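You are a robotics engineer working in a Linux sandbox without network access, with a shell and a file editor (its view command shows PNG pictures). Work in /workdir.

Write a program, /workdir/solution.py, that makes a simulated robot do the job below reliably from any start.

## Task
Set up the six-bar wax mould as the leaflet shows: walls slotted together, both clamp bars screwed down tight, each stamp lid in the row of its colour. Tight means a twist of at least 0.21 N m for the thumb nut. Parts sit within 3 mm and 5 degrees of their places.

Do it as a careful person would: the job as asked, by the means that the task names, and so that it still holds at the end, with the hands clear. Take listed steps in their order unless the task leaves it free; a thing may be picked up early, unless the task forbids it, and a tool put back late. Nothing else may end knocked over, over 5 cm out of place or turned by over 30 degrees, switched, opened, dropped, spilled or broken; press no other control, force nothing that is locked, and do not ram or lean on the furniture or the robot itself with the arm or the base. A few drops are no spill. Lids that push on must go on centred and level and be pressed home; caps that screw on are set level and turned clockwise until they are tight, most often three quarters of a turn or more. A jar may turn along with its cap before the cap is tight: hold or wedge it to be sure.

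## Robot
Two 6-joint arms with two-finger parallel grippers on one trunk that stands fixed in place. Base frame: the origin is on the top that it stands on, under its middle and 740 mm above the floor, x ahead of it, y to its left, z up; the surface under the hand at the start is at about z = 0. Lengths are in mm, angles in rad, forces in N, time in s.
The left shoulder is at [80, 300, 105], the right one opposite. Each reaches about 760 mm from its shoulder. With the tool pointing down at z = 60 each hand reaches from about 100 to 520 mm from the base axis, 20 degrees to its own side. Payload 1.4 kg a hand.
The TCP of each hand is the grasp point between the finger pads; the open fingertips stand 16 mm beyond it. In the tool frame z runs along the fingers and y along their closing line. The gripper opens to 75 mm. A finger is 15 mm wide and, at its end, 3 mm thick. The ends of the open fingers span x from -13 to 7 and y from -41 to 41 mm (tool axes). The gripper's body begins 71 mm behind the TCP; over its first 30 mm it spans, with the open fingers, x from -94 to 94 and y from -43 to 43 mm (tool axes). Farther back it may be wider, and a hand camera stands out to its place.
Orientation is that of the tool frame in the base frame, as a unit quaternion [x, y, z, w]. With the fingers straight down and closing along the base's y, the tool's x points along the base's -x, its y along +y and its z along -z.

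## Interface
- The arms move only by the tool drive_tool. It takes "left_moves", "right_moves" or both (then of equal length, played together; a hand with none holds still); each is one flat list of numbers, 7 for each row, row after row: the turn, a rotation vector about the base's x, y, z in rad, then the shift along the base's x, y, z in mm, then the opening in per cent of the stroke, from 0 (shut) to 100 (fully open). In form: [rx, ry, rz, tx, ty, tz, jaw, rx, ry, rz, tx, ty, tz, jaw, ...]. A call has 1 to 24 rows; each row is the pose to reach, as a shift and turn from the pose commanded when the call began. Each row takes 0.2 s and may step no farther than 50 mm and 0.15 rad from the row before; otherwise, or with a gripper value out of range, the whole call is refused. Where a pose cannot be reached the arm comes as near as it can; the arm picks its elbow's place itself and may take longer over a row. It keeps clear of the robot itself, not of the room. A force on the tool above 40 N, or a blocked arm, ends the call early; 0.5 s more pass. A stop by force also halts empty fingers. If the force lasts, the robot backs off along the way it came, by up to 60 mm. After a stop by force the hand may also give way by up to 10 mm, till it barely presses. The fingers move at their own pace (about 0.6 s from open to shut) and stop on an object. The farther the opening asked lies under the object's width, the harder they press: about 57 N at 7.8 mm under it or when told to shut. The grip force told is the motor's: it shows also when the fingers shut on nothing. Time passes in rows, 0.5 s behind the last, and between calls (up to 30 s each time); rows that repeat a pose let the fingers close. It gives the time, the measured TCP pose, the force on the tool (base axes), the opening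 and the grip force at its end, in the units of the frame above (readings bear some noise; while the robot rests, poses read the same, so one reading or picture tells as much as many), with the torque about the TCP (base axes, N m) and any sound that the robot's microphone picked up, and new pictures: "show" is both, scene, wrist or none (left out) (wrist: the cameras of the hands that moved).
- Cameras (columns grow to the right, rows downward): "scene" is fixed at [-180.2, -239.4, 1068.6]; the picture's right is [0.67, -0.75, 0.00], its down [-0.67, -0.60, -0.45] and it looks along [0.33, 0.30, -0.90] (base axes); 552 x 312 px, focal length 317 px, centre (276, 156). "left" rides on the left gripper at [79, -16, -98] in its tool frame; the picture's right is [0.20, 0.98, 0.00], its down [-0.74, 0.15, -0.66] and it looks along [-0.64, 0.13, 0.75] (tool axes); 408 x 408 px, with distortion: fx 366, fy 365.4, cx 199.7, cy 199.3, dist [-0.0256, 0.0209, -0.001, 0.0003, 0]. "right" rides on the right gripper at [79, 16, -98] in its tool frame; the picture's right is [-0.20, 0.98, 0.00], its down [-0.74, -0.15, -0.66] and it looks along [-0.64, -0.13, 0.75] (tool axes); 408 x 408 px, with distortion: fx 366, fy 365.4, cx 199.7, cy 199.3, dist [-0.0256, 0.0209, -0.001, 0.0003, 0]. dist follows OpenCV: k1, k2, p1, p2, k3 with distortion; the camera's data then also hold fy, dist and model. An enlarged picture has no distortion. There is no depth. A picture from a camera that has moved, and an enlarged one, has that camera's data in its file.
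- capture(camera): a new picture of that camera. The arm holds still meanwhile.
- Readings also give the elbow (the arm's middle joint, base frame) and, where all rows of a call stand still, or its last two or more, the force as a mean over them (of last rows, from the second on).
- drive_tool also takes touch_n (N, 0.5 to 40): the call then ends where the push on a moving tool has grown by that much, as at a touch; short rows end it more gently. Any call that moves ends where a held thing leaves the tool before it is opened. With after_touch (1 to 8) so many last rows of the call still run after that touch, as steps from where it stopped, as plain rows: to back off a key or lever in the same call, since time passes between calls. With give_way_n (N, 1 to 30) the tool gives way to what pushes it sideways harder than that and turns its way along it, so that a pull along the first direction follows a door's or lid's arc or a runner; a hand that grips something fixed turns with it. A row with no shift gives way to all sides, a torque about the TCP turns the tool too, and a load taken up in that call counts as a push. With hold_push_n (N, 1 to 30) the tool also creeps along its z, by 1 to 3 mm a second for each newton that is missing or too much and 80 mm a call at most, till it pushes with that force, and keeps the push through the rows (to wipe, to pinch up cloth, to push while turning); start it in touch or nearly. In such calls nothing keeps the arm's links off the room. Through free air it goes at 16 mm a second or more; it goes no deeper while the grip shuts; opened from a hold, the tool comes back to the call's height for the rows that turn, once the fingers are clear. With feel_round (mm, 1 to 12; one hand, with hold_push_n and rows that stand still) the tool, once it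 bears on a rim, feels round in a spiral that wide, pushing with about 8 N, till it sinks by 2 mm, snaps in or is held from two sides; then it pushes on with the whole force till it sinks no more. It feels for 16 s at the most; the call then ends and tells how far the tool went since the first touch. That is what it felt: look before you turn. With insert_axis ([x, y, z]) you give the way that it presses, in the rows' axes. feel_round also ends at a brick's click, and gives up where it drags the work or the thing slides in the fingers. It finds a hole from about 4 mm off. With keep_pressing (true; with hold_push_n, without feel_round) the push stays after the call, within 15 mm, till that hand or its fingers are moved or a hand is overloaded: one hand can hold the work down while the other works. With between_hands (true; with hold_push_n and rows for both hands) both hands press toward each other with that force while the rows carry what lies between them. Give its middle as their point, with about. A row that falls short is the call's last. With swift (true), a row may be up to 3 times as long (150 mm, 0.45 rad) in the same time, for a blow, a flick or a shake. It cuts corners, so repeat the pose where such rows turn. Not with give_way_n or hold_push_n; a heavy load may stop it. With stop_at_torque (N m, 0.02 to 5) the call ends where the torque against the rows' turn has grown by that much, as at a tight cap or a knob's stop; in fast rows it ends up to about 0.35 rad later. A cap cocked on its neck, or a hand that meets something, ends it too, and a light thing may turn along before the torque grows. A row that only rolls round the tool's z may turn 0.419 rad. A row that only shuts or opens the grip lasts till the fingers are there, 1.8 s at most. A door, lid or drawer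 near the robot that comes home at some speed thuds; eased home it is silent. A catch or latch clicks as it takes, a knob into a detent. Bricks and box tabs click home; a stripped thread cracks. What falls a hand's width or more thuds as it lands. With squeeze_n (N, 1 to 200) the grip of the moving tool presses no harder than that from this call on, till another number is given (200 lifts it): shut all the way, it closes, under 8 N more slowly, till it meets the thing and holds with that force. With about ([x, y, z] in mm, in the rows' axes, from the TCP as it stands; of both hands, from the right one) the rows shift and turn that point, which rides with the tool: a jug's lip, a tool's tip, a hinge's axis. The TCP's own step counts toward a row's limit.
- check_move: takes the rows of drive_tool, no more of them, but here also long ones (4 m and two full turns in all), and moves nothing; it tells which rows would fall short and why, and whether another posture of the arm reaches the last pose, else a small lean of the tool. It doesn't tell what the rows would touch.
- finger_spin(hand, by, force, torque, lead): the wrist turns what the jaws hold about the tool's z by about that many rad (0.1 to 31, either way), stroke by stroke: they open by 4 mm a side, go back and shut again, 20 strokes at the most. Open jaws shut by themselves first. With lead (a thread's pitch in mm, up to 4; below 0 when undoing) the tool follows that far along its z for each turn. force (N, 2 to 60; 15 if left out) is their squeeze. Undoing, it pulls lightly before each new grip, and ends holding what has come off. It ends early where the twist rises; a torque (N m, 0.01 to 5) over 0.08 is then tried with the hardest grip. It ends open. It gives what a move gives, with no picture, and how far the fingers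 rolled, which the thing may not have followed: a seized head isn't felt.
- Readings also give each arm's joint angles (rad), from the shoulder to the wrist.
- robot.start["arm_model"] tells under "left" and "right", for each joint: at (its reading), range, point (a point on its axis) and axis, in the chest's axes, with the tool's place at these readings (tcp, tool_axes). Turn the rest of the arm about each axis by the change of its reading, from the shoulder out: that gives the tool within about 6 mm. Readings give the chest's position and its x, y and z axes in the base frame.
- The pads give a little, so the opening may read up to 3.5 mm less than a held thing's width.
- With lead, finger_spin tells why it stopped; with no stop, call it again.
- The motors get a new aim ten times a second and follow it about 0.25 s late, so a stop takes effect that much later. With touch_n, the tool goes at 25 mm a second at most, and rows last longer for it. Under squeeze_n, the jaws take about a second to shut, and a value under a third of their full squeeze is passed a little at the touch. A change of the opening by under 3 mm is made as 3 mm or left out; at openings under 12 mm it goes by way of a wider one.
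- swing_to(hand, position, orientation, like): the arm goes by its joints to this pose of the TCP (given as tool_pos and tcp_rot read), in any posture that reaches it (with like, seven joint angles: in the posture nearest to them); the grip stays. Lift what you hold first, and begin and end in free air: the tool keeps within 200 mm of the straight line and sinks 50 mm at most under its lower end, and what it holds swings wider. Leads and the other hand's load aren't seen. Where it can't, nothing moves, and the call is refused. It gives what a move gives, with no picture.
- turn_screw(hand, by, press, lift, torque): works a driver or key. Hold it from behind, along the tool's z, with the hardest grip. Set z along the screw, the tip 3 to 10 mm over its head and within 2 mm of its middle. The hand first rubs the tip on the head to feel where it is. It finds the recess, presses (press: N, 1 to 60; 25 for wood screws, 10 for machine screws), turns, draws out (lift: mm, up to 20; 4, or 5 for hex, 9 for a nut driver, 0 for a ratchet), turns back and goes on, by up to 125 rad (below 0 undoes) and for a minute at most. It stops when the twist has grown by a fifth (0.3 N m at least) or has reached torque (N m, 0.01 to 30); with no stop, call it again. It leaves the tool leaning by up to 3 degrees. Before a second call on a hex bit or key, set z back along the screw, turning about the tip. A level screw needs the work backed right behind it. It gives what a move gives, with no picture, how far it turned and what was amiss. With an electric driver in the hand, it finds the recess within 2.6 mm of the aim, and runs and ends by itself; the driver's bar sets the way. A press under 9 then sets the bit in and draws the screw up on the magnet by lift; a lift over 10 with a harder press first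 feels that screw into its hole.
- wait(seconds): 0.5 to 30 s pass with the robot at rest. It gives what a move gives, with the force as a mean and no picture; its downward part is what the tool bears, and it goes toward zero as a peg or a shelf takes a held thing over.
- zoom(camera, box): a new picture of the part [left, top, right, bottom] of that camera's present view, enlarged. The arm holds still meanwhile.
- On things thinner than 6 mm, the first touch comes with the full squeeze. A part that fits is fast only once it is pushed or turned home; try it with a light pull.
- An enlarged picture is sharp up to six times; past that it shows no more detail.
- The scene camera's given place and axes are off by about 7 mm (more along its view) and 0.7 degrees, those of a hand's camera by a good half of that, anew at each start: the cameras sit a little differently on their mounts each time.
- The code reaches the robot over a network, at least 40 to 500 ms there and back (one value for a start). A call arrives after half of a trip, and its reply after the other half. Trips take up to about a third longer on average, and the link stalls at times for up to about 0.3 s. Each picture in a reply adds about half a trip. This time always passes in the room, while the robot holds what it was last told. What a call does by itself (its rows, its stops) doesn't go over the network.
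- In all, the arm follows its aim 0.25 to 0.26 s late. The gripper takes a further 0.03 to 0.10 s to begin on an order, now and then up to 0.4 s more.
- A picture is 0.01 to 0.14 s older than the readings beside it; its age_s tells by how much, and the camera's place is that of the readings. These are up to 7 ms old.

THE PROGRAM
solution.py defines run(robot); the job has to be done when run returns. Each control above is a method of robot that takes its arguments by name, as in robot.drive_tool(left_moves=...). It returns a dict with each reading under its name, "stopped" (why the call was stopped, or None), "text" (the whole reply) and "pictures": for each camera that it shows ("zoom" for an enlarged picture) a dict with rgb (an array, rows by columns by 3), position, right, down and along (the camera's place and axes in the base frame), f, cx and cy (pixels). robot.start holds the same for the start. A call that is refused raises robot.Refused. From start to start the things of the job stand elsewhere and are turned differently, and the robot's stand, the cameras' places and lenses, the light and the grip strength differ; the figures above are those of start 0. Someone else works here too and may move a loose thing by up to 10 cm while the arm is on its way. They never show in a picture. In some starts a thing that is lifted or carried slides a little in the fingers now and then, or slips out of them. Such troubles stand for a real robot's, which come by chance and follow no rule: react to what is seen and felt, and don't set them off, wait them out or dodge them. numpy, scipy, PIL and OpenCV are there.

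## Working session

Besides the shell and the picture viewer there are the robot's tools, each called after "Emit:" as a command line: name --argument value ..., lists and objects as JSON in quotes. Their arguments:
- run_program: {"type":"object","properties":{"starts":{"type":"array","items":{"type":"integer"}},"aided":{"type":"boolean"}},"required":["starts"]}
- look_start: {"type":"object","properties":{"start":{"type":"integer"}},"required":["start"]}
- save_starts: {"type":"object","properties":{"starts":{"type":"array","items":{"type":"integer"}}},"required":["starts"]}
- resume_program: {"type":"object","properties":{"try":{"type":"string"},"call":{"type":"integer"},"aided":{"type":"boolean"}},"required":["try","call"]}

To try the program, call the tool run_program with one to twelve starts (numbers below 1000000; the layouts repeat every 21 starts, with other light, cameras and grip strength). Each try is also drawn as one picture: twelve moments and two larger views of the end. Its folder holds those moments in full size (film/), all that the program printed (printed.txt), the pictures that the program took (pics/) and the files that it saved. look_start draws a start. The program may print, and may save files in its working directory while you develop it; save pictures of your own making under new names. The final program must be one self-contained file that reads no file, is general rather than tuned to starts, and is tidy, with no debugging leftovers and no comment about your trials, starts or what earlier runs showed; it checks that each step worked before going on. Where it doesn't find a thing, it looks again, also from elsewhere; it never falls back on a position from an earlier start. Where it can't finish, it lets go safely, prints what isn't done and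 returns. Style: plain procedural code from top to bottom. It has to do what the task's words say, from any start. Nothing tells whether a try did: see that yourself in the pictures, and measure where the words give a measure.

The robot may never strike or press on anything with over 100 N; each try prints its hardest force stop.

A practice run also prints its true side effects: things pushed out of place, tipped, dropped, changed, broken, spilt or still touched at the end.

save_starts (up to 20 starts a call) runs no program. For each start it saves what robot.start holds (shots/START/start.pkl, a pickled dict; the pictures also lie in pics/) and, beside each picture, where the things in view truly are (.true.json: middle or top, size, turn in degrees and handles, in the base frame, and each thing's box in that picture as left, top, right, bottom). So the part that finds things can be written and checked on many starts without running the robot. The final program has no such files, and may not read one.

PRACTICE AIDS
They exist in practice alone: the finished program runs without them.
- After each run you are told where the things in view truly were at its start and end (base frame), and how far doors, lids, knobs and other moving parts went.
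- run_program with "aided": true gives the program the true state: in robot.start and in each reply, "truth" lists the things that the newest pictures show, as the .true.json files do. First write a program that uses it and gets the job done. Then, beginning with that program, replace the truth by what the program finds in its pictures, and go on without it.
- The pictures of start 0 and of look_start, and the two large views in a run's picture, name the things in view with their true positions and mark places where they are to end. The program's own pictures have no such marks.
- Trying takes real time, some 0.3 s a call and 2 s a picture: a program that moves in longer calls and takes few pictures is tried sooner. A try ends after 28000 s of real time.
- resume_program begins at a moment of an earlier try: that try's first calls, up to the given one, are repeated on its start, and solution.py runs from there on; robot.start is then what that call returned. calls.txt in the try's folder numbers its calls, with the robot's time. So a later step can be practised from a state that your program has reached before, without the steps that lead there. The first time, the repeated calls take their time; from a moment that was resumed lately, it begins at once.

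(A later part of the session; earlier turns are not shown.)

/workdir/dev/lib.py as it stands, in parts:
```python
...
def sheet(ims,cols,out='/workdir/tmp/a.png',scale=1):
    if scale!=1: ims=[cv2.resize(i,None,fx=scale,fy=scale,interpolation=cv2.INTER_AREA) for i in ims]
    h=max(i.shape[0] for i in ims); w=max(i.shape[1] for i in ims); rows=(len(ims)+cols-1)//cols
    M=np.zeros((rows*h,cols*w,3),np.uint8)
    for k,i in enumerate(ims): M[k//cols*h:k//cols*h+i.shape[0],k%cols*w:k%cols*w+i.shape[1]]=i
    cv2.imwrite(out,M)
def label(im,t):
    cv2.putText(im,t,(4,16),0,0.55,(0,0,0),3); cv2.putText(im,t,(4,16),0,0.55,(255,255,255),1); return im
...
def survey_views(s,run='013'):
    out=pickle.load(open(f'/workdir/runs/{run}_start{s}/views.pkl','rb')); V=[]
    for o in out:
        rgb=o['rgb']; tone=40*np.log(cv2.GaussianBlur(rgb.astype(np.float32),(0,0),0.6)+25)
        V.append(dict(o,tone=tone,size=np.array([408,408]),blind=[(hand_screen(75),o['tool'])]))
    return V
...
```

```bash
cd /workdir; cat src/c_models.py src/d_kin.py src/e_room.py
```

```text
# ---------------------------------------------------------------- models of the parts

def edge(start, end, face_a=UP, face_b=UP, rounded=False):
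    """Sample points of one edge, with the normals of the two faces that meet there."""
    start, end = np.array(start, float), np.array(end, float)
    length = np.linalg.norm(end - start)
    margin = 0.7 if length > 4 else 0.0
    count = max(int(length / 0.7), 1)
    step = (end - start) * (1 - 2 * margin / length) / count
    points = start + (end - start) * margin / length + step * (np.arange(count)[:, None] + 0.5)
    return {"points": points, "along": np.tile(step, (count, 1)), "round": np.full(count, rounded),
            "faces": np.tile(np.array([face_a, face_b], float), (count, 1, 1)), "solids": []}


def solid(corners, shrink=0.25):
    """A convex piece that hides what lies behind it."""
    planes = np.unique(ConvexHull(corners).equations.round(5), axis=0) + [0, 0, 0, shrink]
    return {"points": np.zeros((0, 3)), "along": np.zeros((0, 3)), "round": np.zeros(0, bool),
            "faces": np.zeros((0, 2, 3)), "solids": [planes]}


def corners_of(xs, ys, zs):
    return np.array([(x, y, z) for x in xs for y in ys for z in zs], float)


def block(xs, ys, zs):
    return solid(corners_of(xs, ys, zs))


def join(pieces):
    model = {key: np.concatenate([piece[key] for piece in pieces]) for key in ("points", "along", "round", "faces")}
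    model["solids"] = [planes for piece in pieces for planes in piece["solids"]]
    return model


def placed(model, T):
    turn = T[:3, :3].T
    solids = [np.column_stack([p[:, :3] @ turn, p[:, 3] - p[:, :3] @ turn @ T[:3, 3]]) for p in model["solids"]]
    return {"points": carry(T, model["points"]), "along": model["along"] @ turn, "round": model["round"],
            "faces": model["faces"] @ turn, "solids": solids}


def prism(outline, low, high, rounded=False, rims=(True, True), sides=True):
    """The edges of an upright prism on an anticlockwise outline; a clockwise one makes a hole."""
    outline = np.array(outline, float)
    ahead = np.roll(outline, -1, axis=0)
    normals = np.cross(np.pad(ahead - outline, ((0, 0), (0, 1))), UP)
    pieces = []
    for z, cap, wanted in zip((low, high), (-UP, UP), rims):
        if wanted:
            pieces += [edge([*a, z], [*b, z], normal, cap) for a, b, normal in zip(outline, ahead, normals)]
    if sides:
        pieces += [edge([*a, low], [*a, high], normals[k - 1], normals[k], rounded) for k, a in enumerate(outline)]
    return join(pieces)


def oblong(half_x, half_y, x=0.0, y=0.0):
    return np.array([(-1, -1), (1, -1), (1, 1), (-1, 1)]) * [half_x, half_y] + [x, y]


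def circle(radius, x=0.0, y=0.0, count=40):
    angles = np.arange(count) * 2 * np.pi / count
    return np.column_stack([x + radius * np.cos(angles), y + radius * np.sin(angles)])


def drawn(outline, z):
    """An outline on a level face."""
    return join([edge([*a, z], [*b, z]) for a, b in zip(outline, np.roll(outline, -1, axis=0))])


def peg(radius, low, high, x=0.0, y=0.0, rims=(True, True)):
    body = [(*point, z) for point in circle(radius, x, y, 10) for z in (low, high)]
    return join([prism(circle(radius, x, y), low, high, True, rims), solid(body)])


PLATE_TOP, GROOVE_FLOOR, WALL_TOP, BAR_SEAT, NUT_SEAT, STUD_TOP = 16.0, 10.0, 44.0, 38.0, 50.0, 64.0
GROOVES, NOTCHES, STUDS = (-63.0, 0.0, 63.0), (-135.0, -45.0, 45.0, 135.0), (-78.0, 78.0)
ROWS, LABEL_X = (-90.0, 0.0, 90.0), -100.3


def plate_model():
    half_x, half_y, slot_x, slot_y = 109.5, 164.7, 4.4, 151.4
    pieces = [prism(oblong(half_x, half_y), 0, PLATE_TOP)]
    for x in GROOVES:
        slot = oblong(slot_x, slot_y, x)
        pieces += [prism(slot[::-1], GROOVE_FLOOR, PLATE_TOP, rims=(False, True), sides=False), drawn(slot, GROOVE_FLOOR)]
    banks = [-half_x] + [x + side for x in GROOVES for side in (-slot_x, slot_x)] + [half_x]
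    pieces += [block(banks[k:k + 2], (-half_y, half_y), (0, PLATE_TOP)) for k in (0, 2, 4, 6)]
    pieces += [block((-half_x, half_x), (s * slot_y, s * half_y), (0, PLATE_TOP)) for s in (-1, 1)]
    pieces += [drawn(oblong(7.6, 34.9, LABEL_X, y), PLATE_TOP) for y in ROWS]
    pieces += [peg(3.8, PLATE_TOP, STUD_TOP - 0.5, x, 0, (False, True)) for x in STUDS]
    pieces += [peg(4.8, PLATE_TOP, PLATE_TOP + 1.5, x, y, (False, True)) for x, y in oblong(99, 155)]
    return join(pieces)


def notched(notches):
    """Corners of a wall's notches as (place along the wall, depth)."""
    return [(x + side, depth) for x in notches
            for side, depth in ((-6.4, 0), (-4.4, 2.5), (-4.4, 14.5), (4.4, 14.5), (4.4, 2.5), (6.4, 0))]


def wall_model(outline, blocks):
    edges = placed(prism(outline, -4, 4), pose(turn=(np.pi / 2, 0, 0)))
    return join([edges] + [block(xs, (-4, 4), zs) for xs, zs in blocks])


def long_wall_model():
    outline = [(-151, 0), (151, 0), (151, 34)] + [(x, 34 - d) for x, d in notched(NOTCHES)[::-1]] + [(-151, 34)]
    teeth = [-151] + [x + side for x in NOTCHES for side in (-4.4, 4.4)] + [151]
    model = wall_model(outline, [((-151, 151), (0, 19.5))])
    tops = [np.vstack([corners_of((a, b), (-4, 4), (19, 31.5)), corners_of((a + 2, b - 2), (-4, 4), (34,))])
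            for a, b in zip(teeth[::2], teeth[1::2])]
    return join([model] + [solid(top) for top in tops])


def short_wall_model():
    outline = [(-89, 0)] + notched(GROOVES) + [(89, 0), (89, 22), (67.4, 22), (67.4, 28), (-67.4, 28), (-67.4, 22), (-89, 22)]
    teeth = [-89] + [x + side for x in GROOVES for side in (-4.4, 4.4)] + [89]
    model = wall_model(outline, [((-89, 89), (14.5, 22)), ((-67.4, 67.4), (21, 28))])
    feet = [np.vstack([corners_of((a, b), (-4, 4), (2.5, 15)), corners_of((a + 2, b - 2), (-4, 4), (0,))])
            for a, b in zip(teeth[::2], teeth[1::2])]
    return join([model] + [solid(foot) for foot in feet])


def bar_model():
    return join([prism(oblong(147, 10), 0, 12), drawn(circle(5.0), 12), block((-147, 147), (-10, 10), (0, 12))])


def nut_model():
    return join([peg(13.7, 0, 16.5), drawn(circle(4.8), 17)])


def lid_model():
    return join([prism(oblong(43.5, 30), 5, 10), block((-43.5, 43.5), (-30, 30), (5, 10)), peg(9, 10, 31.5)])


MODELS = {"plate": plate_model(), "long wall": long_wall_model(), "short wall": short_wall_model(),
          "bar": bar_model(), "nut": nut_model(), "lid": lid_model()}



# ---------------------------------------------------------------- the arms' geometry

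HANDS = ("left", "right")
SIDE = {"left": 1.0, "right": -1.0}
UPPER_ARM, FOREARM, CRANK, WRIST, OFFSET, HAND = 264.0, 252.24, 0.2402, 74.0, 44.0, 166.3
LOWEST = np.array([-2.5, -1.45, 0.10, -1.46, -1.45, -1.98])
HIGHEST = np.array([2.5, 2.0, 2.95, 1.46, 1.45, 1.98])
DOWN = np.diag([-1.0, 1.0, -1.0, 1.0])


def foot(hand):
    return np.array([60.0, 300.0 * SIDE[hand], 105.0])


def links(hand, q):
    """Shoulder, elbow and the two wrist points, and the tool's pose, at these joint angles."""
    out, across = np.array([np.cos(q[0]), np.sin(q[0]), 0]), np.array([-np.sin(q[0]), np.cos(q[0]), 0])
    slope, lean = np.pi / 2 + CRANK - q[1] - q[2], np.pi - q[1] - q[2] - q[3]
    shoulder = foot(hand) + 20 * out
    elbow = shoulder + UPPER_ARM * (np.sin(q[1]) * out + np.cos(q[1]) * UP)
    wrist = elbow + FOREARM * (np.cos(slope) * out + np.sin(slope) * UP)
    down, ahead = np.sin(lean) * out - np.cos(lean) * UP, np.cos(lean) * out + np.sin(lean) * UP
    knuckle = wrist + WRIST * down
    z = np.cos(q[4]) * down + np.sin(q[4]) * across
    aside = np.cos(q[4]) * across - np.sin(q[4]) * down
    x = -np.cos(q[5]) * ahead - np.sin(q[5]) * aside
    T = np.eye(4)
    T[:3] = np.array([x, np.cos(q[5]) * aside - np.sin(q[5]) * ahead, z, knuckle + OFFSET * x + HAND * z]).T
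    return np.array([shoulder, elbow, wrist, knuckle]), T


def tool_at(hand, q):
    return links(hand, q)[1]


def joints_for(hand, T):
    """The joint angles for a tool pose, and the length by which the arm could stretch farther."""
    x, z = T[:3, 0], T[:3, 2]
    knuckle = T[:3, 3] - OFFSET * x - HAND * z - foot(hand)
    swing = np.arctan2(knuckle[1], knuckle[0])
    out, across = np.array([np.cos(swing), np.sin(swing), 0]), np.array([-np.sin(swing), np.cos(swing), 0])
    lean, side = np.arctan2(z @ out, -z[2]), np.arcsin(np.clip(z @ across, -1, 1))
    far, high = knuckle @ out - WRIST * np.sin(lean) - 20, knuckle[2] + WRIST * np.cos(lean)
    span = np.hypot(far, high)
    rise = np.arctan2(high, far) + np.arccos(np.clip((UPPER_ARM ** 2 + span ** 2 - FOREARM ** 2) / (2 * UPPER_ARM * span), -1, 1))
    slope = np.arctan2(high - UPPER_ARM * np.sin(rise), far - UPPER_ARM * np.cos(rise))
    down, ahead = np.sin(lean) * out - np.cos(lean) * UP, np.cos(lean) * out + np.sin(lean) * UP
    roll = np.arctan2(-x @ (np.cos(side) * across - np.sin(side) * down), -x @ ahead)
    q = np.array([swing, np.pi / 2 - rise, CRANK + rise - slope, np.pi / 2 - CRANK + slope - lean, side, roll])
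    return q, UPPER_ARM + FOREARM - span


def joints_read(hand, angles):
    s = SIDE[hand]
    return np.array([-s * angles[0], angles[1], angles[3], angles[4], s * (angles[5] - np.pi / 2), s * angles[6]])


def attitude(heading, tilt=0.0, bank=0.0):
    """The tool pointing down, with its fingers leaning by tilt toward the heading and by bank across it."""
    return pose(turn=(0, 0, heading)) @ pose(turn=(bank, 0, 0)) @ pose(turn=(0, -tilt, 0)) @ DOWN


def jacobian(hand, q):
    T = tool_at(hand, q)
    return np.column_stack([gap(T, tool_at(hand, q + step)) / 1e-5 for step in np.eye(6) * 1e-5])


# ---------------------------------------------------------------- shapes, for keeping clear

FINGER_Z = np.array([-58.0, -30.0, -12.4, 16.0])
FINGER_FAR, FINGER_NEAR = np.array([-67.0, -44.0, -29.5, -7.0]), np.array([11.0, 8.0, 7.2, 6.3])
FINGER_BACK = np.array([28.0, 14.0, 7.3, 2.9])


def finger_outline():
    """What the hand's camera shows of the fully open fingers."""
    line = np.array([(-50.4, 39.4, -38), (-7.3, 37.5, 14.6), (5.7, 37.5, 15.9), (6.35, 40.3, 15.9),
                     (7.15, 44.8, -12.35), (7.9, 51.4, -30)])
    return join([edge(a * flip, b * flip, -UP, -UP) for flip in ([1, 1, 1], [1, -1, 1]) for a, b in zip(line, line[1:])])


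def finger_points(opening, heights, grown=0.0, apart=100.0):
    points = []
    for z in heights:
        far, near, back = (np.interp(z, FINGER_Z, side) for side in (FINGER_FAR, FINGER_NEAR, FINGER_BACK))
        for x in np.linspace(far - grown, near + grown, 2 + int((near - far) / apart)):
            points += [(x, opening / 2 - grown, z), (x, opening / 2 + back + grown, z)]
    return np.array(points)


@cache
def hand_screen(opening):
    """What the hand hides from its own camera."""
    pieces = [solid(finger_points(opening, heights, 1.2) * [1, side, 1])
              for side in (1, -1) for heights in ((17.2, -12.4), (-12, -30), (-29.6, -58))]
    return join(pieces + [block((-94, 14), (-60, 60), (-110, -57))])


@cache
def hand_points(opening):
    finger = finger_points(opening, (16, 10, 4, -3, -12, -21, -30, -44, -58), apart=7)
    body = corners_of((-94, -60, -25, 12), (-85, -43, 0, 43, 85), (-62, -100))
    camera = [(x, y, z) for x, z in ((96, -82), (112, -102), (78, -131), (40, -110)) for y in (-38, -19, 0, 19, 38)]
    return np.vstack([finger, finger * [1, -1, 1], body, camera])


def box(T, xs, ys, zs):
    low, high = np.array([xs, ys, zs], float).T
    return T @ pose((low + high) / 2), (high - low) / 2


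def rod(start, end, radius):
    way = np.subtract(end, start)
    turn = Rotation.align_vectors([way], [UP])[0].as_rotvec()
    return box(pose(start, turn), (-radius, radius), (-radius, radius), (-radius / 2, np.linalg.norm(way) + radius / 2))


BOXES = {
    "plate": [((-109.5, 109.5), (-164.7, 164.7), (0, PLATE_TOP))] + [((x - 4, x + 4), (-4, 4), (0, STUD_TOP)) for x in STUDS],
    "leaflet": [((0, 25), (-215, 215), (0, 310))],
    "long wall": [((-151, 151), (-4, 4), (0, 34))],
    "short wall": [((-89, 89), (-4, 4), (0, 22)), ((-67.4, 67.4), (-4, 4), (0, 28))],
    "bar": [((-147, 147), (-10, 10), (0, 12))],
    "nut": [((-13, 13), (-13, 13), (0, 17))],
    "lid": [((-43.5, 43.5), (-30, 30), (0, 10)), ((-9, 9), (-9, 9), (0, 32))],
}
STAND = [box(np.eye(4), (-2000, 2000), (-2000, 2000), (-500, 0)), box(np.eye(4), (-55, 45), (-50, 50), (0, 90)),
         rod((0, 0, 85), (-158, 0, 548), 32)]
PEDESTAL = [((-52, 52), (-52, 52), (-105, 60)), ((-38, 38), (-102, 102), (-105, -95))]


@cache
def part_points(kind):
    sides = [[np.linspace(a, b, 2 + int((b - a) / 25)) for a, b in size] for size in BOXES[kind]]
    return np.vstack([corners_of(*side) for side in sides])


def distances(points, boxes):
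    """From each point to the nearest box; below zero inside."""
    frames, halves = np.array([T for T, _ in boxes]), np.array([half for _, half in boxes])
    beyond = np.abs((points - frames[:, None, :3, 3]) @ frames[:, :3, :3]) - halves[:, None]
    return (np.linalg.norm(np.maximum(beyond, 0), axis=2) + np.minimum(beyond.max(2), 0)).min(0)


def body_of(arm, q):
    """Where the arm's joints and its tool truly are at the joint readings q."""
    bends, tool = links(arm["hand"], q + arm["error"][:6])
    return carry(arm["base"], bends), arm["base"] @ tool @ arm["tip"]


def arm_boxes(arm):
    bends, tool = body_of(arm, arm["q"])
    return [rod(a, b, 45) for a, b in zip(bends, bends[1:])] + [box(tool, (-94, 112), (-85, 85), (-170, 16))]


def obstacles(job, arm, leave_out=None):
    things = [thing for thing in job["things"] if thing is not leave_out and thing is not arm["held"]]
    boxes = [box(thing["T"], *size) for thing in things for size in BOXES[thing["kind"]]]
    boxes += [box(each["base"] @ pose(foot(each["hand"])), *size) for each in job["arms"] for size in PEDESTAL]
    return STAND + boxes + [part for other in job["arms"] if other is not arm for part in arm_boxes(other)]


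def room_at(arm, q, boxes, opening=75, load=None):
    """The least gap between the arm, with its load (points in the tool frame), and the boxes."""
    bends, tool = body_of(arm, q)
    points = hand_points(round(opening))
    points = carry(tool, points if load is None else np.vstack([points, load]))
    spine = np.vstack([np.linspace(bends[1], bends[2], 7), np.linspace(bends[3], carry(tool, (-OFFSET, 0, -110)), 3)])
    upper = bends[1] - bends[0]
    along = np.clip((points - bends[0]) @ upper / UPPER_ARM ** 2, 0, 1)
    own = np.linalg.norm(points - bends[0] - np.outer(along, upper), axis=1).min() - 55
    gaps = distances(np.vstack([points, spine]), boxes)
    return min(gaps[:len(points)].min(), gaps[len(points):].min() - 45, own)
```

```bash
cd /workdir; cat src/f_move.py src/g_sight.py
```

```text
# ---------------------------------------------------------------- moving an arm

TUCKED = np.array([0.0, -0.1, 1.5, 1.3, 0.0, 0.0])


def new_arm(robot, hand):
    q = joints_read(hand, robot.start[hand + "_joint angles"])
    mount = inverse(tool_at(hand, q)) @ given_pose(robot.start["pictures"][hand])
    arm = {"hand": hand, "q": q, "aim": q, "jaw": 75.0, "opening": 75.0, "held": None, "grip": None, "mount": mount}
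    set_error(arm, np.zeros(18))
    return arm


def set_error(arm, error):
    """How the arm differs from its readings: at its six joints, at its foot and at its tool."""
    arm["error"] = error
    arm["base"] = pose(foot(arm["hand"])) @ pose(error[6:9], error[9:12]) @ pose(-foot(arm["hand"]))
    arm["tip"] = pose(error[12:15], error[15:18])


def tool_of(arm, q=None):
    """Where the tool truly is at the joint readings q, or now."""
    return body_of(arm, arm["q"] if q is None else q)[1]


def solve(arm, T):
    """The joint readings that put the tool at T, and their margin to the arm's limits in about mm."""
    q, spare = joints_for(arm["hand"], inverse(arm["base"]) @ T @ inverse(arm["tip"]))
    q = q - arm["error"][:6]
    stretch = UPPER_ARM + FOREARM - 2 * np.sqrt(UPPER_ARM * FOREARM) * np.cos((q[2] - CRANK) / 2)
    return q, min(min(spare, stretch) - 8, 300 * np.minimum(q - LOWEST, HIGHEST - q).min())


def play_of(arm, q):
    """How far the command must lead each joint before friction lets it move."""
    reach = np.linalg.norm((links(arm["hand"], q)[0][3] - foot(arm["hand"]))[:2])
    return np.array([4.0, 0.036 * reach, 7.0, 4.5, 5.8, 6.0]) / 1000


def note(job, reply):
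    for arm in job["arms"]:
        arm["q"] = joints_read(arm["hand"], reply[arm["hand"] + "_joint angles"])
        arm["opening"] = reply[arm["hand"] + "_opening"]
    return reply


def send(job, arm, aims, **options):
    """Sends joint aims as rows. Returns why they were stopped, or None."""
    for first in range(0, len(aims), 24):
        start, rows = tool_at(arm["hand"], arm["aim"]), []
        for aim in aims[first:first + 24]:
            step = gap(start, tool_at(arm["hand"], aim))
            rows += [*step[3:], *step[:3], arm["jaw"] / 0.75]
        moves = {arm["hand"] + "_moves": [float(number) for number in rows]}
        reply = note(job, job["robot"].drive_tool(**moves, show="none", **options))
        arm["aim"] = arm["q"] if reply["stopped"] else aim
        if reply["stopped"]:
            return reply["stopped"]
    return None


def paced(arm, path, pace):
    """Rows along a path of joint angles, at most `pace` mm apart and slower toward its ends."""
    fine = np.vstack([np.linspace(a, b, 2 + int(np.abs(b - a).max() / 0.1))[:-1] for a, b in zip(path, path[1:])] + [path[-1]])
    poses = [tool_at(arm["hand"], q) for q in fine]
    steps = np.array([gap(a, b) for a, b in zip(poses, poses[1:])])
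    size = np.maximum(np.linalg.norm(steps[:, :3], axis=1), 330 * np.linalg.norm(steps[:, 3:], axis=1))
    along = np.concatenate([[0], np.cumsum(size + 1e-6)])
    share = np.linspace(0, 1, 2 + int(1.3 * along[-1] / pace))[1:]
    share -= 0.3 * np.sin(2 * np.pi * share) / (2 * np.pi)
    return np.column_stack([np.interp(share * along[-1], along, column) for column in fine.T])


def follow(job, arm, path, pace, **options):
    """Moves through free air along joint angles, leading each joint by its play."""
    lead, last, aims = arm["aim"] - arm["q"], arm["q"], []
    for q in paced(arm, [arm["q"]] + list(path), pace):
        play = play_of(arm, q)
        lead = np.clip(lead + 6 * (q - last), -play, play)
        aims.append(q + lead)
        last = q
    stopped = send(job, arm, aims + aims[-1:], **options)
    if not stopped:
        arm["aim"] = arm["q"] + lead
    return stopped


def glide(job, arm, T, pace=15, **options):
    """Moves the tool in a straight line."""
    start = tool_of(arm)
    step = gap(start, T)
    return follow(job, arm, [solve(arm, nudge(start, step * share))[0] for share in (0.25, 0.5, 0.75, 1)], pace, **options)


def trim(job, arm, T, allowed):
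    """One small step toward T, by those joints that gain more than their stick and slip loses."""
    effect = jacobian(arm["hand"], arm["q"]) / np.asarray(allowed)[:, None]
    miss = gap(tool_of(arm), T) / allowed
    jolt = (effect ** 2).sum(0) * np.array([2.3, 3.8, 4.0, 3.0, 2.3, 2.7]) ** 2 / 1e6
    options = []
    for used in np.array(list(product((0.0, 1.0), repeat=6))[1:]):
        step = np.linalg.lstsq(effect * used, miss, rcond=None)[0] * used
        options.append((((effect @ step - miss) ** 2).sum() + jolt @ used, step))
    step = min(options, key=lambda option: option[0])[1]
    play = play_of(arm, arm["q"])
    lead = np.where(step != 0, np.sign(step) * play, np.clip(arm["aim"] - arm["q"], -play / 2, play / 2))
    before = arm["q"]
    send(job, arm, [before + step + lead] * 2)
    arm["aim"] = np.where(np.abs(arm["q"] - before) > 0.003, arm["q"] + lead, arm["aim"])


def settle(job, arm, T, allowed, tries=5):
    """Trims till the tool is at T within what is allowed (three shifts, three turns)."""
    for _ in range(tries):
        miss = gap(tool_of(arm), T)
        if (np.abs(miss) < allowed).all():
            return True
        if np.linalg.norm(miss[:3]) > 12 or np.linalg.norm(miss[3:]) > 3 * DEG:
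            glide(job, arm, T)
        else:
            trim(job, arm, T, allowed)
    return bool((np.abs(gap(tool_of(arm), T)) < allowed).all())


def within(side, height, tilt, yaw):
    return np.array([side, side, height, tilt * DEG, tilt * DEG, yaw * DEG])


def set_jaw(job, arm, opening, **options):
    arm["jaw"] = opening
    send(job, arm, [arm["aim"]] * 2, **options)


def load_of(arm):
    return None if arm["held"] is None else carry(arm["grip"], part_points(arm["held"]["kind"]))


def travel(job, arm, goal):
    """Goes to the joint angles `goal`, drawing the arm in as far as the things on the way ask."""
    boxes, load = obstacles(job, arm), load_of(arm)
    best = None
    for draws in sorted(product((0, 0.3, 0.6, 1), repeat=2), key=sum):
        path = [arm["q"]] + [q + draw * (TUCKED - q) * [0, 1, 1, 1, 0.5, 0] for q, draw in zip((arm["q"], goal), draws)] + [goal]
        stations = np.vstack([arm["q"], paced(arm, path, 35)])
        rooms = np.array([room_at(arm, q, boxes, arm["opening"], load) for q in stations])
        index = np.arange(len(rooms))
        wanted = np.minimum(np.minimum(rooms[0] - 3 + 4 * index, rooms[-1] - 3 + 4 * index[::-1]), 30)
        lack = (wanted - rooms).max()
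        if best is None or lack < best[0]:
            best = lack, path
        if lack <= 0:
            break
    stopped = follow(job, arm, best[1][1:], 40 if arm["held"] is None else 28)
    return not stopped and np.abs(arm["q"] - goal).max() < 0.1


def park(job, arm):
    place = TUCKED + [1.1 * SIDE[arm["hand"]], 0, 0, 0, 0, 0]
    if np.abs(arm["q"] - place).max() > 0.1:
        travel(job, arm, place)


# ---------------------------------------------------------------- looking, and learning the arms' errors

ARM_DOUBT = np.array([0.5 * DEG] * 3 + [2.5 * DEG] * 3 + [10, 10, 6] + [0.6 * DEG] * 3 + [1, 1, 2] + [0.4 * DEG] * 3)
FINGERS = finger_outline()


def look(job, arm):
    note(job, job["robot"].wait(seconds=0.5))
    picture = job["robot"].capture(camera=arm["hand"])["pictures"][arm["hand"]]
    view = make_view(picture, tool_of(arm) @ arm["mount"])
    view["blind"] = [(hand_screen(round(arm["opening"])), tool_of(arm))]
    if arm["held"] is not None:
        view["blind"].append((MODELS[arm["held"]["kind"]], tool_of(arm) @ arm["grip"]))
    return view


def closer(job, arm, view, points):
    """An enlarged picture round these points, from where `view` was taken."""
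    pixels = np.clip(project(view, points), 0, view["size"])
    side = np.clip(np.ptp(pixels, axis=0).max() + 24, 90, view["size"].min())
    corner = np.clip((pixels.min(0) + pixels.max(0) - side) / 2, 0, view["size"] - side)
    box = [int(number) for number in (*corner, *(corner + side))]
    picture = job["robot"].zoom(camera=arm["hand"], box=box)["pictures"]["zoom"]
    return dict(make_view(picture, view["T"]), blind=view["blind"])


def find_mount(job, arm):
    """Places the camera on the hand by where it shows the open fingers."""
    picture = job["robot"].capture(camera=arm["hand"])["pictures"][arm["hand"]]
    found = fit([make_view(picture, arm["mount"])], FINGERS, np.eye(4), doubt(np.eye(4), arm["mount"], [4] * 3, [0.25] * 3))
    if found["met"] > 0.88:
        arm["mount"] = inverse(found["T"]) @ arm["mount"]
    return found["met"] > 0.88


def plate_seen(arm, view, errors, index):
    """Where the plate would seem to be in this view, if the errors were these."""
    other = dict(arm)
    set_error(other, errors[3 + 18 * index:21 + 18 * index])
    return view["T"] @ inverse(tool_of(other) @ arm["mount"]) @ flat(errors[0], errors[1], 0, errors[2])


def sight_mould(job, arm, views, guess=None, loose=1.0):
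    """Fits the mould in these views and learns from it. Returns the fit, or None if it is poor."""
    index, errors = HANDS.index(arm["hand"]), job["errors"]
    expected = plate_seen(arm, views[0], errors, index)
    effect = np.column_stack([gap(expected, plate_seen(arm, views[0], errors + step, index)) / 1e-5
                              for step in np.eye(len(errors)) * 1e-5])
    stray = doubt(expected, tool_of(arm), [1.0] * 3, [0.25] * 3)
    doubts = np.hstack([effect @ np.linalg.cholesky(job["scatter"]), stray]) * loose
    if guess is not None:
        expected, doubts = guess, doubt(guess, guess, [8, 8, 10], [3, 3, 2])
    found = fit(views, job["mould"], expected, doubts)
    found["effect"], found["noise"] = effect, stray @ stray.T + 4 * found["cov"]
    return found


def learn(job, arm, found):
    """One Kalman step on the arms' errors and the plate's place, from a sighting of the mould."""
    effect, scatter = found["effect"], job["scatter"]
    gain = scatter @ effect.T @ np.linalg.inv(effect @ scatter @ effect.T + found["noise"])
    job["errors"] = job["errors"] + gain @ gap(job["plate"], found["T"])
    scatter = scatter - gain @ effect @ scatter
    job["scatter"] = (scatter + scatter.T) / 2
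    job["plate"] = flat(*job["errors"][:2], 0, job["errors"][2])
    for index, each in enumerate(job["arms"]):
        set_error(each, job["errors"][3 + 18 * index:21 + 18 * index])


def viewpoints(job, arm, target, distances=(380, 330, 280), steepest=90):
    """Free joint angles from which the camera shows the target between the fingers, steep views first."""
    options = []
    for distance, slope, bearing, roll in product(distances, (90, 75, 60, 45), range(0, 360, 30), range(-120, 121, 30)):
        if slope <= steepest and (slope < 90 or roll == 0):
            camera = pose(target) @ attitude(bearing * DEG, (90 - slope) * DEG) @ pose(turn=(0, 0, (90 + roll) * DEG))
            camera = camera @ pose((0, 0, -distance), (-0.15, 0, 0))
            q, spare = solve(arm, camera @ inverse(arm["mount"]))
            if spare > 0:
                cost = (90 - slope) / 25 + abs(distance - distances[0]) / 50 + 0.3 * np.abs(q - arm["q"]).sum()
                options.append((cost, q))
    boxes = obstacles(job, arm)
    for _, q in sorted(options, key=lambda option: option[0]):
        if room_at(arm, q, boxes, arm["opening"], load_of(arm)) > 45:
            yield q
```

```bash
cd /workdir; cat src/h_spot.py; cat dev/lib.py dev/rec.py; cat solution.py
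```

```text
# ---------------------------------------------------------------- finding things by colour and outline

TABLE_HUE = np.array([-0.08, -0.29])
HUES = [("table", *TABLE_HUE), ("grey", 0.12, -0.09), ("blue", -0.3, 0.39), ("blue", -0.08, 0.2), ("green", -0.43, -0.54),
        ("green", -0.29, -0.43), ("wood", 0.42, -0.58), ("red", 0.87, -0.49), ("red", 0.62, -0.35), ("orange", 0.78, -0.8),
        ("orange", 0.8, -1.2), ("brass", 0.36, -1.0), ("brass", 0.12, -0.65)]
NAMES = np.array([name for name, _, _ in HUES] + ["dark", "light"])
LOOKS = {"plate": [("dark", "light")], "leaflet": [("light",)], "long wall": [("light",)], "short wall": [("red", "orange")],
         "bar": [("dark",)], "nut": [("brass", "wood", "light", "orange")], "lid": [("blue",), ("green",), ("orange", "red")]}
STOCK = {"long wall": 3, "short wall": 4, "bar": 2, "nut": 2, "lid": 6}
SKIRT = block((-200, 200), (-60, 60), (-5, 6.5))


def colours_of(view):
    """The index in NAMES of each pixel's colour, with the table's green as the measure of the light."""
    if "colours" not in view:
        level = np.log(cv2.GaussianBlur(view["rgb"].astype(np.float32), (0, 0), 1.0) + 3)
        hue = level[..., ::2] - level[..., 1:2]
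        table = (np.linalg.norm(hue - TABLE_HUE, axis=2) < 0.12) & (level[..., 1] > 3.4)
        bright = np.log(90)
        if table.mean() > 0.03:
            hue, bright = hue + TABLE_HUE - np.median(hue[table], axis=0), np.median(level[table][:, 1])
        index = np.argmin([(hue[..., 0] - red) ** 2 + (hue[..., 1] - blue) ** 2 for _, red, blue in HUES], axis=0)
        view["colours"] = np.where(NAMES[index] == "grey", len(HUES) + (level[..., 1] > bright + 0.3), index)
    return view["colours"]


def frame_points(half_x, half_y, z):
    """Points round an oblong, with nearly as many at its ends as along its sides."""
    sides = corners_of(np.linspace(-half_x, half_x, 14), (-half_y, half_y), (z,))
    return np.vstack([sides, corners_of((-half_x, half_x), np.linspace(-half_y, half_y, 8)[1:-1], (z,))])


def pattern(half_x, half_y, z, margin):
    """Points just inside a part's top face, and points just outside it."""
    return frame_points(half_x - margin, max(half_y - margin, 1), z), frame_points(half_x + margin, half_y + margin, z)


LEANING = pose(turn=(0, 30 * DEG, 0))
CARD = LEANING @ pose((0, 0, 151.5), (0, -np.pi / 2, 0))
MODELS["leaflet"] = placed(drawn(oblong(151.5, 206), 0), CARD)
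PATTERNS = {"plate": pattern(109.5, 164.7, 16, 9), "long wall": pattern(151, 4, 34, 5), "short wall": pattern(89, 4, 25, 5),
            "bar": pattern(147, 10, 12, 5), "lid": pattern(43.5, 30, 10, 4),
            "nut": [np.pad(circle(radius, count=20), ((0, 0), (0, 1)), constant_values=15) for radius in (10, 20)],
            "leaflet": [carry(CARD, points) for points in pattern(151.5, 206, 0, 8)]}


def paint(field, view, corners):
    """Blanks the picture of a convex body."""
    if (carry(inverse(view["T"]), corners)[:, 2] > 10).all():
        pixels = np.clip(project(view, corners), -3000, 3000).astype(np.int32)
        cv2.fillConvexPoly(field, cv2.convexHull(pixels), 0)


def field_of(view, colours, known=()):
    """1 where the view shows these colours, -1 where others, 0 where the hand or a known thing is."""
    field = np.where(np.isin(NAMES, colours)[colours_of(view)], 1, -1).astype(np.float32)
    if "open" not in view:
        grid = np.stack(np.meshgrid(*(np.arange(1.5, size, 4) for size in view["size"])), -1)
        rays = np.concatenate([(grid - view["centre"]) / view["f"], np.ones_like(grid[..., :1])], -1)
        shut = hidden(view["T"][:3, 3], carry(view["T"], 400 * rays.reshape(-1, 3)), view["blind"]).reshape(grid.shape[:2])
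        shut = cv2.resize(shut.astype(np.uint8), tuple(view["size"]), interpolation=cv2.INTER_NEAREST)
        view["open"] = 1 - cv2.dilate(shut, np.ones((5, 5)))
    for thing in known:
        for size in BOXES[thing["kind"]]:
            paint(field, view, carry(thing["T"], corners_of(*(np.add(side, (-2, 2)) for side in size))))
    return field * view["open"]


def match(view, field, points, places):
    """For each place (x, y, z, yaw): the mean of the field inside the pattern less that outside, halved."""
    score = 0
    cos, sin = np.cos(places[:, 3:]), np.sin(places[:, 3:])
    for sign, (x, y, z) in zip((0.5, -0.5), (part.T for part in points)):
        world = np.stack([cos * x - sin * y, sin * x + cos * y, z + 0 * cos], -1) + places[:, None, :3]
        pixels = np.clip(project(view, world), -10, 5000).astype(np.float32)
        score = score + sign * cv2.remap(field, pixels, None, cv2.INTER_LINEAR).mean(1)
    return score


def climb(score_of, places, stride):
    """Improves the best of these places by ever smaller random steps. Returns one place and its score."""
    random = np.random.default_rng(1)
    for shrink in (1, 0.7, 0.5, 0.3, 0.2, 0.1):
        best = places[np.argsort(-score_of(places))[:40]]
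        steps = random.standard_normal((600, 4)) * random.uniform(0, shrink, (600, 4)) * stride
        steps[:, :2] = (steps[:, :1] + 1j * steps[:, 1:2]).__mul__(np.exp(1j * np.repeat(best[:, 3:], 15, axis=0))).view(float)
        places = np.vstack([best, np.repeat(best, 15, axis=0) + steps])
    score = score_of(places)
    return places[np.argmax(score)], score.max()


def candidates(view, kind, colours, known, points=None, level=0.0, least=0.3):
    """Places where the colours of the view suit this kind of part, best first."""
    random, points = np.random.default_rng(0), points or PATTERNS[kind]
    field, size = field_of(view, colours, known), np.abs(points[0]).max(0)
    for _ in range(6):
        seeds = np.argwhere(cv2.erode(field, np.ones((3, 3))) > 0)[:, ::-1]
        if len(seeds) < 30:
            return
        spots = on_level(view, seeds[random.integers(len(seeds), size=5000)], size[2] + level)
        yaws = random.uniform(-1, 1, 5000) * (0.2 if kind == "plate" else np.pi / 2)
        inside = (random.uniform(-1, 1, (5000, 2)) * size[:2]).view(complex)[:, 0] * np.exp(1j * yaws)
        places = np.column_stack([spots[:, 0] + inside.real, spots[:, 1] + inside.imag, np.full(5000, level), yaws])
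        place, score = climb(lambda tried: match(view, field, points, tried), places,
                             [size[0] / 2, size[1] / 3 + 3, 0, 8 / size[0]])
        if score < least:
            return
        T = flat(*place)
        yield T, score
        paint(field, view, carry(T, np.vstack([points[1], points[1] * [1, 1, 0]])))


def fit_part(views, kind, guess, shift=4.0, turn=3.0, others=()):
    """Fits a part that stands on the table or in the rack."""
    skirt = [(SKIRT, guess)] if "wall" in kind else []
    found = fit(views, MODELS[kind], guess, doubt(guess, guess, [shift, shift, 2.5], [0.4, 0.4, turn]), skirt + list(others))
    found["loose"] = np.sqrt(np.linalg.eigvalsh(found["cov"][:2, :2]).max())
    return found
import sys,glob,pickle
for _f in sorted(glob.glob('/workdir/src/*.py')): exec(compile(open(_f).read(),_f,'exec'))
np.set_printoptions(precision=2,suppress=True,linewidth=170)
def draw(view,bodies,scale=2,spacing=5,cols=((0,255,255),(255,0,255),(255,255,0),(0,255,0))):
    im=cv2.resize(view['rgb'][:,:,::-1],None,fx=scale,fy=scale,interpolation=cv2.INTER_CUBIC)
    for k,(m,T) in enumerate(bodies):
        idx,P,al=edge_points(view,m,T,[b for j,b in enumerate(bodies) if j!=k],spacing)
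        for u in (project(view,P)+.5)*scale-.5:
            cv2.circle(im,(int(round(u[0]*16)),int(round(u[1]*16))),12,cols[k%len(cols)],-1,cv2.LINE_AA,4)
    return im
def sheet(ims,cols,out='/workdir/tmp/a.png',scale=1):
    if scale!=1: ims=[cv2.resize(i,None,fx=scale,fy=scale,interpolation=cv2.INTER_AREA) for i in ims]
    h=max(i.shape[0] for i in ims); w=max(i.shape[1] for i in ims); rows=(len(ims)+cols-1)//cols
    M=np.zeros((rows*h,cols*w,3),np.uint8)
    for k,i in enumerate(ims): M[k//cols*h:k//cols*h+i.shape[0],k%cols*w:k%cols*w+i.shape[1]]=i
    cv2.imwrite(out,M)
def label(im,t):
    cv2.putText(im,t,(4,16),0,0.55,(0,0,0),3); cv2.putText(im,t,(4,16),0,0.55,(255,255,255),1); return im
def shots(run):
    log=pickle.load(open(f'/workdir/runs/{run}/log.pkl','rb')); last={}; out=[]
    for i,(n,k,o) in enumerate(log):
        last={**last,**{a:b for a,b in o.items() if a!='pictures' and b is not None}}
        for c,p in (o.get('pictures') or {}).items():
            out.append(dict(i=i,cam=k.get('camera',c),zoom=c=='zoom',pic=p,last=last))
    return out
def toolT(last,h):
    T=np.eye(4);T[:3,:3]=Rotation.from_quat(last[h+'_tcp_rot']).as_matrix();T[:3,3]=last[h+'_tool_pos'];return T
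def rough_fingers(op,m=2):
    pcs=[]
    for s in (1,-1):
        h=op/2
        def ring(z,x0,x1,t): return [(x,s*y,z) for x in (x0-m,x1+m) for y in (h-m,h+t+m)]
        pcs+=[solid(ring(16+m,-5,5,3)+ring(-8,-14,7,7)),solid(ring(-8,-14,7,7)+ring(-55,-70,10,28))]
    pcs.append(block((-94,14),(-48,48),(-110,-58)))
    return join(pcs)
def measure(items,build,P0,free,names,iters=4,others=lambda i:[],fixed_sigma=(3,1),damp=1e-2,pose_prior=1e-3):
    """items: list of [view, T]; refine geometry params jointly (Schur complement)."""
    P=np.array(P0,float)
    for it in range(iters):
        M=build(P); dM=[]
        for k in free:
            Q=P.copy(); Q[k]+=1e-4; N=build(Q)
            if len(N['points'])!=len(M['points']): Q[k]-=2e-4; N=build(Q); dM.append((M['points']-N['points'])/1e-4)
            else: dM.append((N['points']-M['points'])/1e-4)
        dM=np.stack(dM,-1); H=np.eye(len(free))*damp; g=np.zeros(len(free)); mets=[]
        for i,item in enumerate(items):
            vs,T=item
            r=fit(vs,M,T,doubt(T,T,[fixed_sigma[0]/3]*3,[fixed_sigma[1]/3]*3),others(i)); item[1]=T=r['T']; mets.append(r['met'])
            A=[];b=[];w=[]
            for v in vs:
                mv,pl,st,idx=edge_search(v,M,T,others(i),6,4)
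                sh=st*np.exp(-.5*(pl/(2.5 if it<iters-2 else 1.2))**2); sh/=sh.sum(1,keepdims=True)+.08
                A.append(np.hstack([mv,np.einsum('ni,nik->nk',mv[:,:3]@T[:3,:3],dM[idx])])); b.append((sh*pl).sum(1)); w.append(sh.sum(1))
            A=np.vstack(A);b=np.concatenate(b);w=np.concatenate(w)
            h=(A.T*w)@A; q=A.T@b; S=np.linalg.solve(h[:6,:6]+np.eye(6)*pose_prior,h[:6,6:])
            H+=h[6:,6:]-h[6:,:6]@S; g+=q[6:]-S.T@q[:6]
        P[free]+=np.linalg.solve(H,g)
        print('%.3f'%np.mean(mets),' '.join('%s=%.2f'%(names[k],P[k]) for k in free))
    return P
def survey_views(s,run='013'):
    out=pickle.load(open(f'/workdir/runs/{run}_start{s}/views.pkl','rb')); V=[]
    for o in out:
        rgb=o['rgb']; tone=40*np.log(cv2.GaussianBlur(rgb.astype(np.float32),(0,0),0.6)+25)
        V.append(dict(o,tone=tone,size=np.array([408,408]),blind=[(hand_screen(75),o['tool'])]))
    return V
KIND={'long mould wall':'long wall','short mould wall':'short wall','clamp bar':'bar','thumb nut':'nut','stamp lid':'lid'}
def true_things(V):
    T={}
    for v in V:
        for t in v['truth']: T[(t['name'],tuple(t['centre']))]=t
    S=V[0]['plate']@inverse(flat(*V[0]['true_plate']))
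    return [dict(kind=KIND[t['name']],T=S@flat(*t['centre'][:2],t['foot_top_z'][0],t['yaw']*DEG)) for t in T.values()]
"""Development wrapper: records every call."""
import pickle
class Rec:
    def __init__(s,robot): s.r=robot; s.start=robot.start; s.Refused=robot.Refused; s.n=0; s.truth={}; s.note(robot.start); s.last=robot.start
    def note(s,o):
        s.seen=o.get('truth') or []
        if isinstance(s.seen,dict): s.seen=s.seen.get('things',s.seen)
    def __getattr__(s,name):
        f=getattr(s.r,name)
        def g(**k):
            s.n+=1; o=f(**k); s.last=o
            if o.get('truth') is not None: s.note(o)
            if o.get('stopped'): print(s.n,'STOPPED',name,o['stopped'])
            return o
        return g
import sys; sys.path.insert(0,'/workdir/dev')
from lib import *
from rec import Rec
import json
def run(robot):
    robot=Rec(robot)
    L=sorted([t['centre'] for t in robot.seen if t['name']=='long mould wall'],key=lambda c:c[1])
    px,py=L[-1][0]+24,round((L[-1][1]-284)/50)*50
    job={'robot':robot,'arms':[new_arm(robot,h) for h in HANDS],'plate':flat(px,py),'mould':MODELS['plate']}
    job['errors']=np.r_[px,py,0,np.zeros(36)]; job['scatter']=np.diag(np.r_[20,20,2*DEG,ARM_DOUBT,ARM_DOUBT]**2)
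    job['things']=[{'kind':'plate','T':job['plate']}]+[{'kind':'leaflet','T':pose((px+130,py+y,0),(0,30*DEG,0))} for y in (-400,0,400)]
    out=[]
    for a in job['arms']:
        find_mount(job,a) or print('NO MOUNT'); park(job,a)
    for a in job['arms']:
        sg=SIDE[a['hand']]; f0=foot(a['hand'])
        ring=lambda r,bs:[(f0[0]+r*np.cos(b*DEG),f0[1]+sg*r*np.sin(b*DEG)) for b in bs]
        ts=[(px,py),(px-30,py+50),(px+20,py-80)]+[t for t in ring(460,range(-48,100,24))+ring(230,range(135,-136,-45)) if t[0]>px-500 and abs(t[1]-py)<720]
        for k,(x,y) in enumerate(ts):
            q=next(viewpoints(job,a,(x,y,0)),None)
            if q is None: print('no view',a['hand'],x,y); continue
            ok=travel(job,a,q); v=look(job,a); tr=robot.seen
            f=sight_mould(job,a,[v]); g=gap(job['plate'],f['T'])
            if (f['count']>100 and (f['met']<0.8 or f['off']>4)) or not ok: print(a['hand'],x,y,ok,'met %.2f n %d off %.1f'%(f['met'],f['count'],f['off']),g[:3],g[3:]/DEG)
            if f['met']>0.75 and f['count']>100: learn(job,a,f)
            out.append(dict(hand=a['hand'],rgb=v['rgb'],f=v['f'],centre=v['centre'],T0=v['T'],q=a['q'],truth=tr,target=(x,y)))
        park(job,a)
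    for o in out:
        a=job['arms'][HANDS.index(o['hand'])]; o['tool']=tool_of(a,o['q']); o['T']=o['tool']@a['mount']; o['plate']=job['plate']; o['true_plate']=(px,py)
    0 and print(job['plate'][:2,3],job['errors'][3:9]/DEG,job['errors'][9:12],job['errors'][21:27]/DEG,job['errors'][27:30])
    pickle.dump(out,open('views.pkl','wb'))
```

View /workdir/start0/pics/000_scene.png

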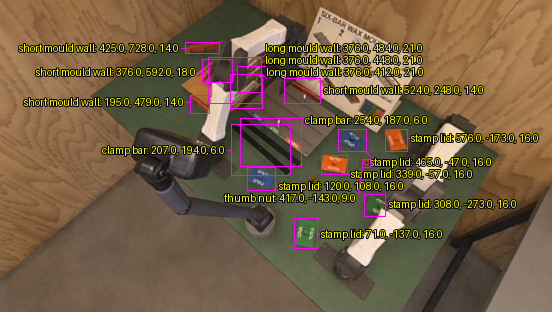

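```bash
cd /workdir; ls; ls runs; ls shots/0 shots/0/pics; cat tmp/mm.py; python3 -c "
import json
for s in range(21):
    try:
        t=json.load(open(f'shots/{s}/pics/000_scene.true.json'))
    except Exception as e: print(e); continue
    t=t.get('things',t) if isinstance(t,dict) else t
    if s==0: print(t[:3])
"
```

```text
dev
pics
runs
shots
solution.py
src
start0
tmp
002_start1
004_start11
005_start11
006_start11
007_start11
008_start11
009_start11
009_start7
010_start11
011_start11
011_start7
012_start0
013_start0
013_start13
013_start17
013_start18
013_start2
013_start20
013_start3
013_start30
013_start5
013_start8
shots/0:
pics
start.pkl

shots/0/pics:
000_left.json
000_left.png
000_left.true.json
000_right.json
000_right.png
000_right.true.json
000_scene.json
000_scene.png
000_scene.true.json
import sys,cv2,numpy as np
out=sys.argv[1]; cols=int(sys.argv[2]); sc=float(sys.argv[3]); fs=sys.argv[4:]
ims=[cv2.imread(f) for f in fs]
ims=[cv2.resize(i,None,fx=sc,fy=sc,interpolation=cv2.INTER_CUBIC if sc>1 else cv2.INTER_AREA) for i in ims]
h=max(i.shape[0] for i in ims); w=max(i.shape[1] for i in ims)
rows=(len(ims)+cols-1)//cols
M=np.zeros((rows*h,cols*w,3),np.uint8)
for k,i in enumerate(ims):
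    cv2.putText(i,fs[k].split('/')[-1][:-4],(3,12),0,0.45,(0,255,255),1)
    M[k//cols*h:k//cols*h+i.shape[0],k%cols*w:k%cols*w+i.shape[1]]=i
cv2.imwrite(out,M)
[{'name': 'long mould wall', 'centre': [376.0, 412.0, 21.0], 'size': [302.0, 8.0, 34.0], 'yaw': 0.0, 'tilt': 0, 'foot_top_z': [4.0, 38.0], 'box': [230, 74, 262, 108]}, {'name': 'long mould wall', 'centre': [376.0, 448.0, 21.0], 'size': [302.0, 8.0, 34.0], 'yaw': 0.0, 'tilt': 0, 'foot_top_z': [4.0, 38.0], 'box': [237, 66, 261, 92]}, {'name': 'long mould wall', 'centre': [376.0, 484.0, 21.0], 'size': [302.0, 8.0, 34.0], 'yaw': 0.0, 'tilt': 0, 'foot_top_z': [4.0, 38.0], 'box': [208, 57, 261, 103]}]
```

```bash
cd /workdir; cat > tmp/t30.py <<'E'
import sys; sys.path.insert(0,'dev')
from lib import *
V=survey_views(0)
sheet([label(v['rgb'][:,:,::-1].copy(),'%s %d %d'%(v['hand'],*v['target'])) for v in V],7,scale=0.55)
print(len(V))
E
python3 tmp/t30.py; cat tmp/t20.py
```

```text
26
import sys,time; sys.path.insert(0,'dev')
from lib import *
rows=[]
for s in map(int,sys.argv[1:]):
    V=survey_views(s); TT=true_things(V); t0=time.time(); best={}
    known=[dict(kind='plate',T=V[0]['plate'])]
    for vi,v in enumerate(V):
        for kind in STOCK:
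            for cols in LOOKS[kind]:
                for G,sc in candidates(v,kind,cols,known,level=4.0*(kind=='long wall')+2.*(kind=='short wall'),least=.35):
                    f=fit_part([v],kind,G); T=f['T']
                    sc2=match(v,field_of(v,cols),PATTERNS[kind],np.array([[*T[:3,3],yaw_of(T)]]))[0]
                    ds=[np.linalg.norm(t['T'][:2,3]-T[:2,3]) if t['kind']==kind else 999 for t in TT]; k=int(np.argmin(ds))
                    dy=wrap(yaw_of(T)-yaw_of(TT[k]['T']),np.pi)/DEG*(kind!='nut')
                    rows.append((s,vi,kind,sc,sc2,f['met'],f['count'],f['loose'],ds[k],dy,T[2,3]-TT[k]['T'][2,3],k,T))
    print(s,'%.0f s'%(time.time()-t0))
pickle.dump(rows,open('tmp/det%s.pkl'%sys.argv[1],'wb'))
```

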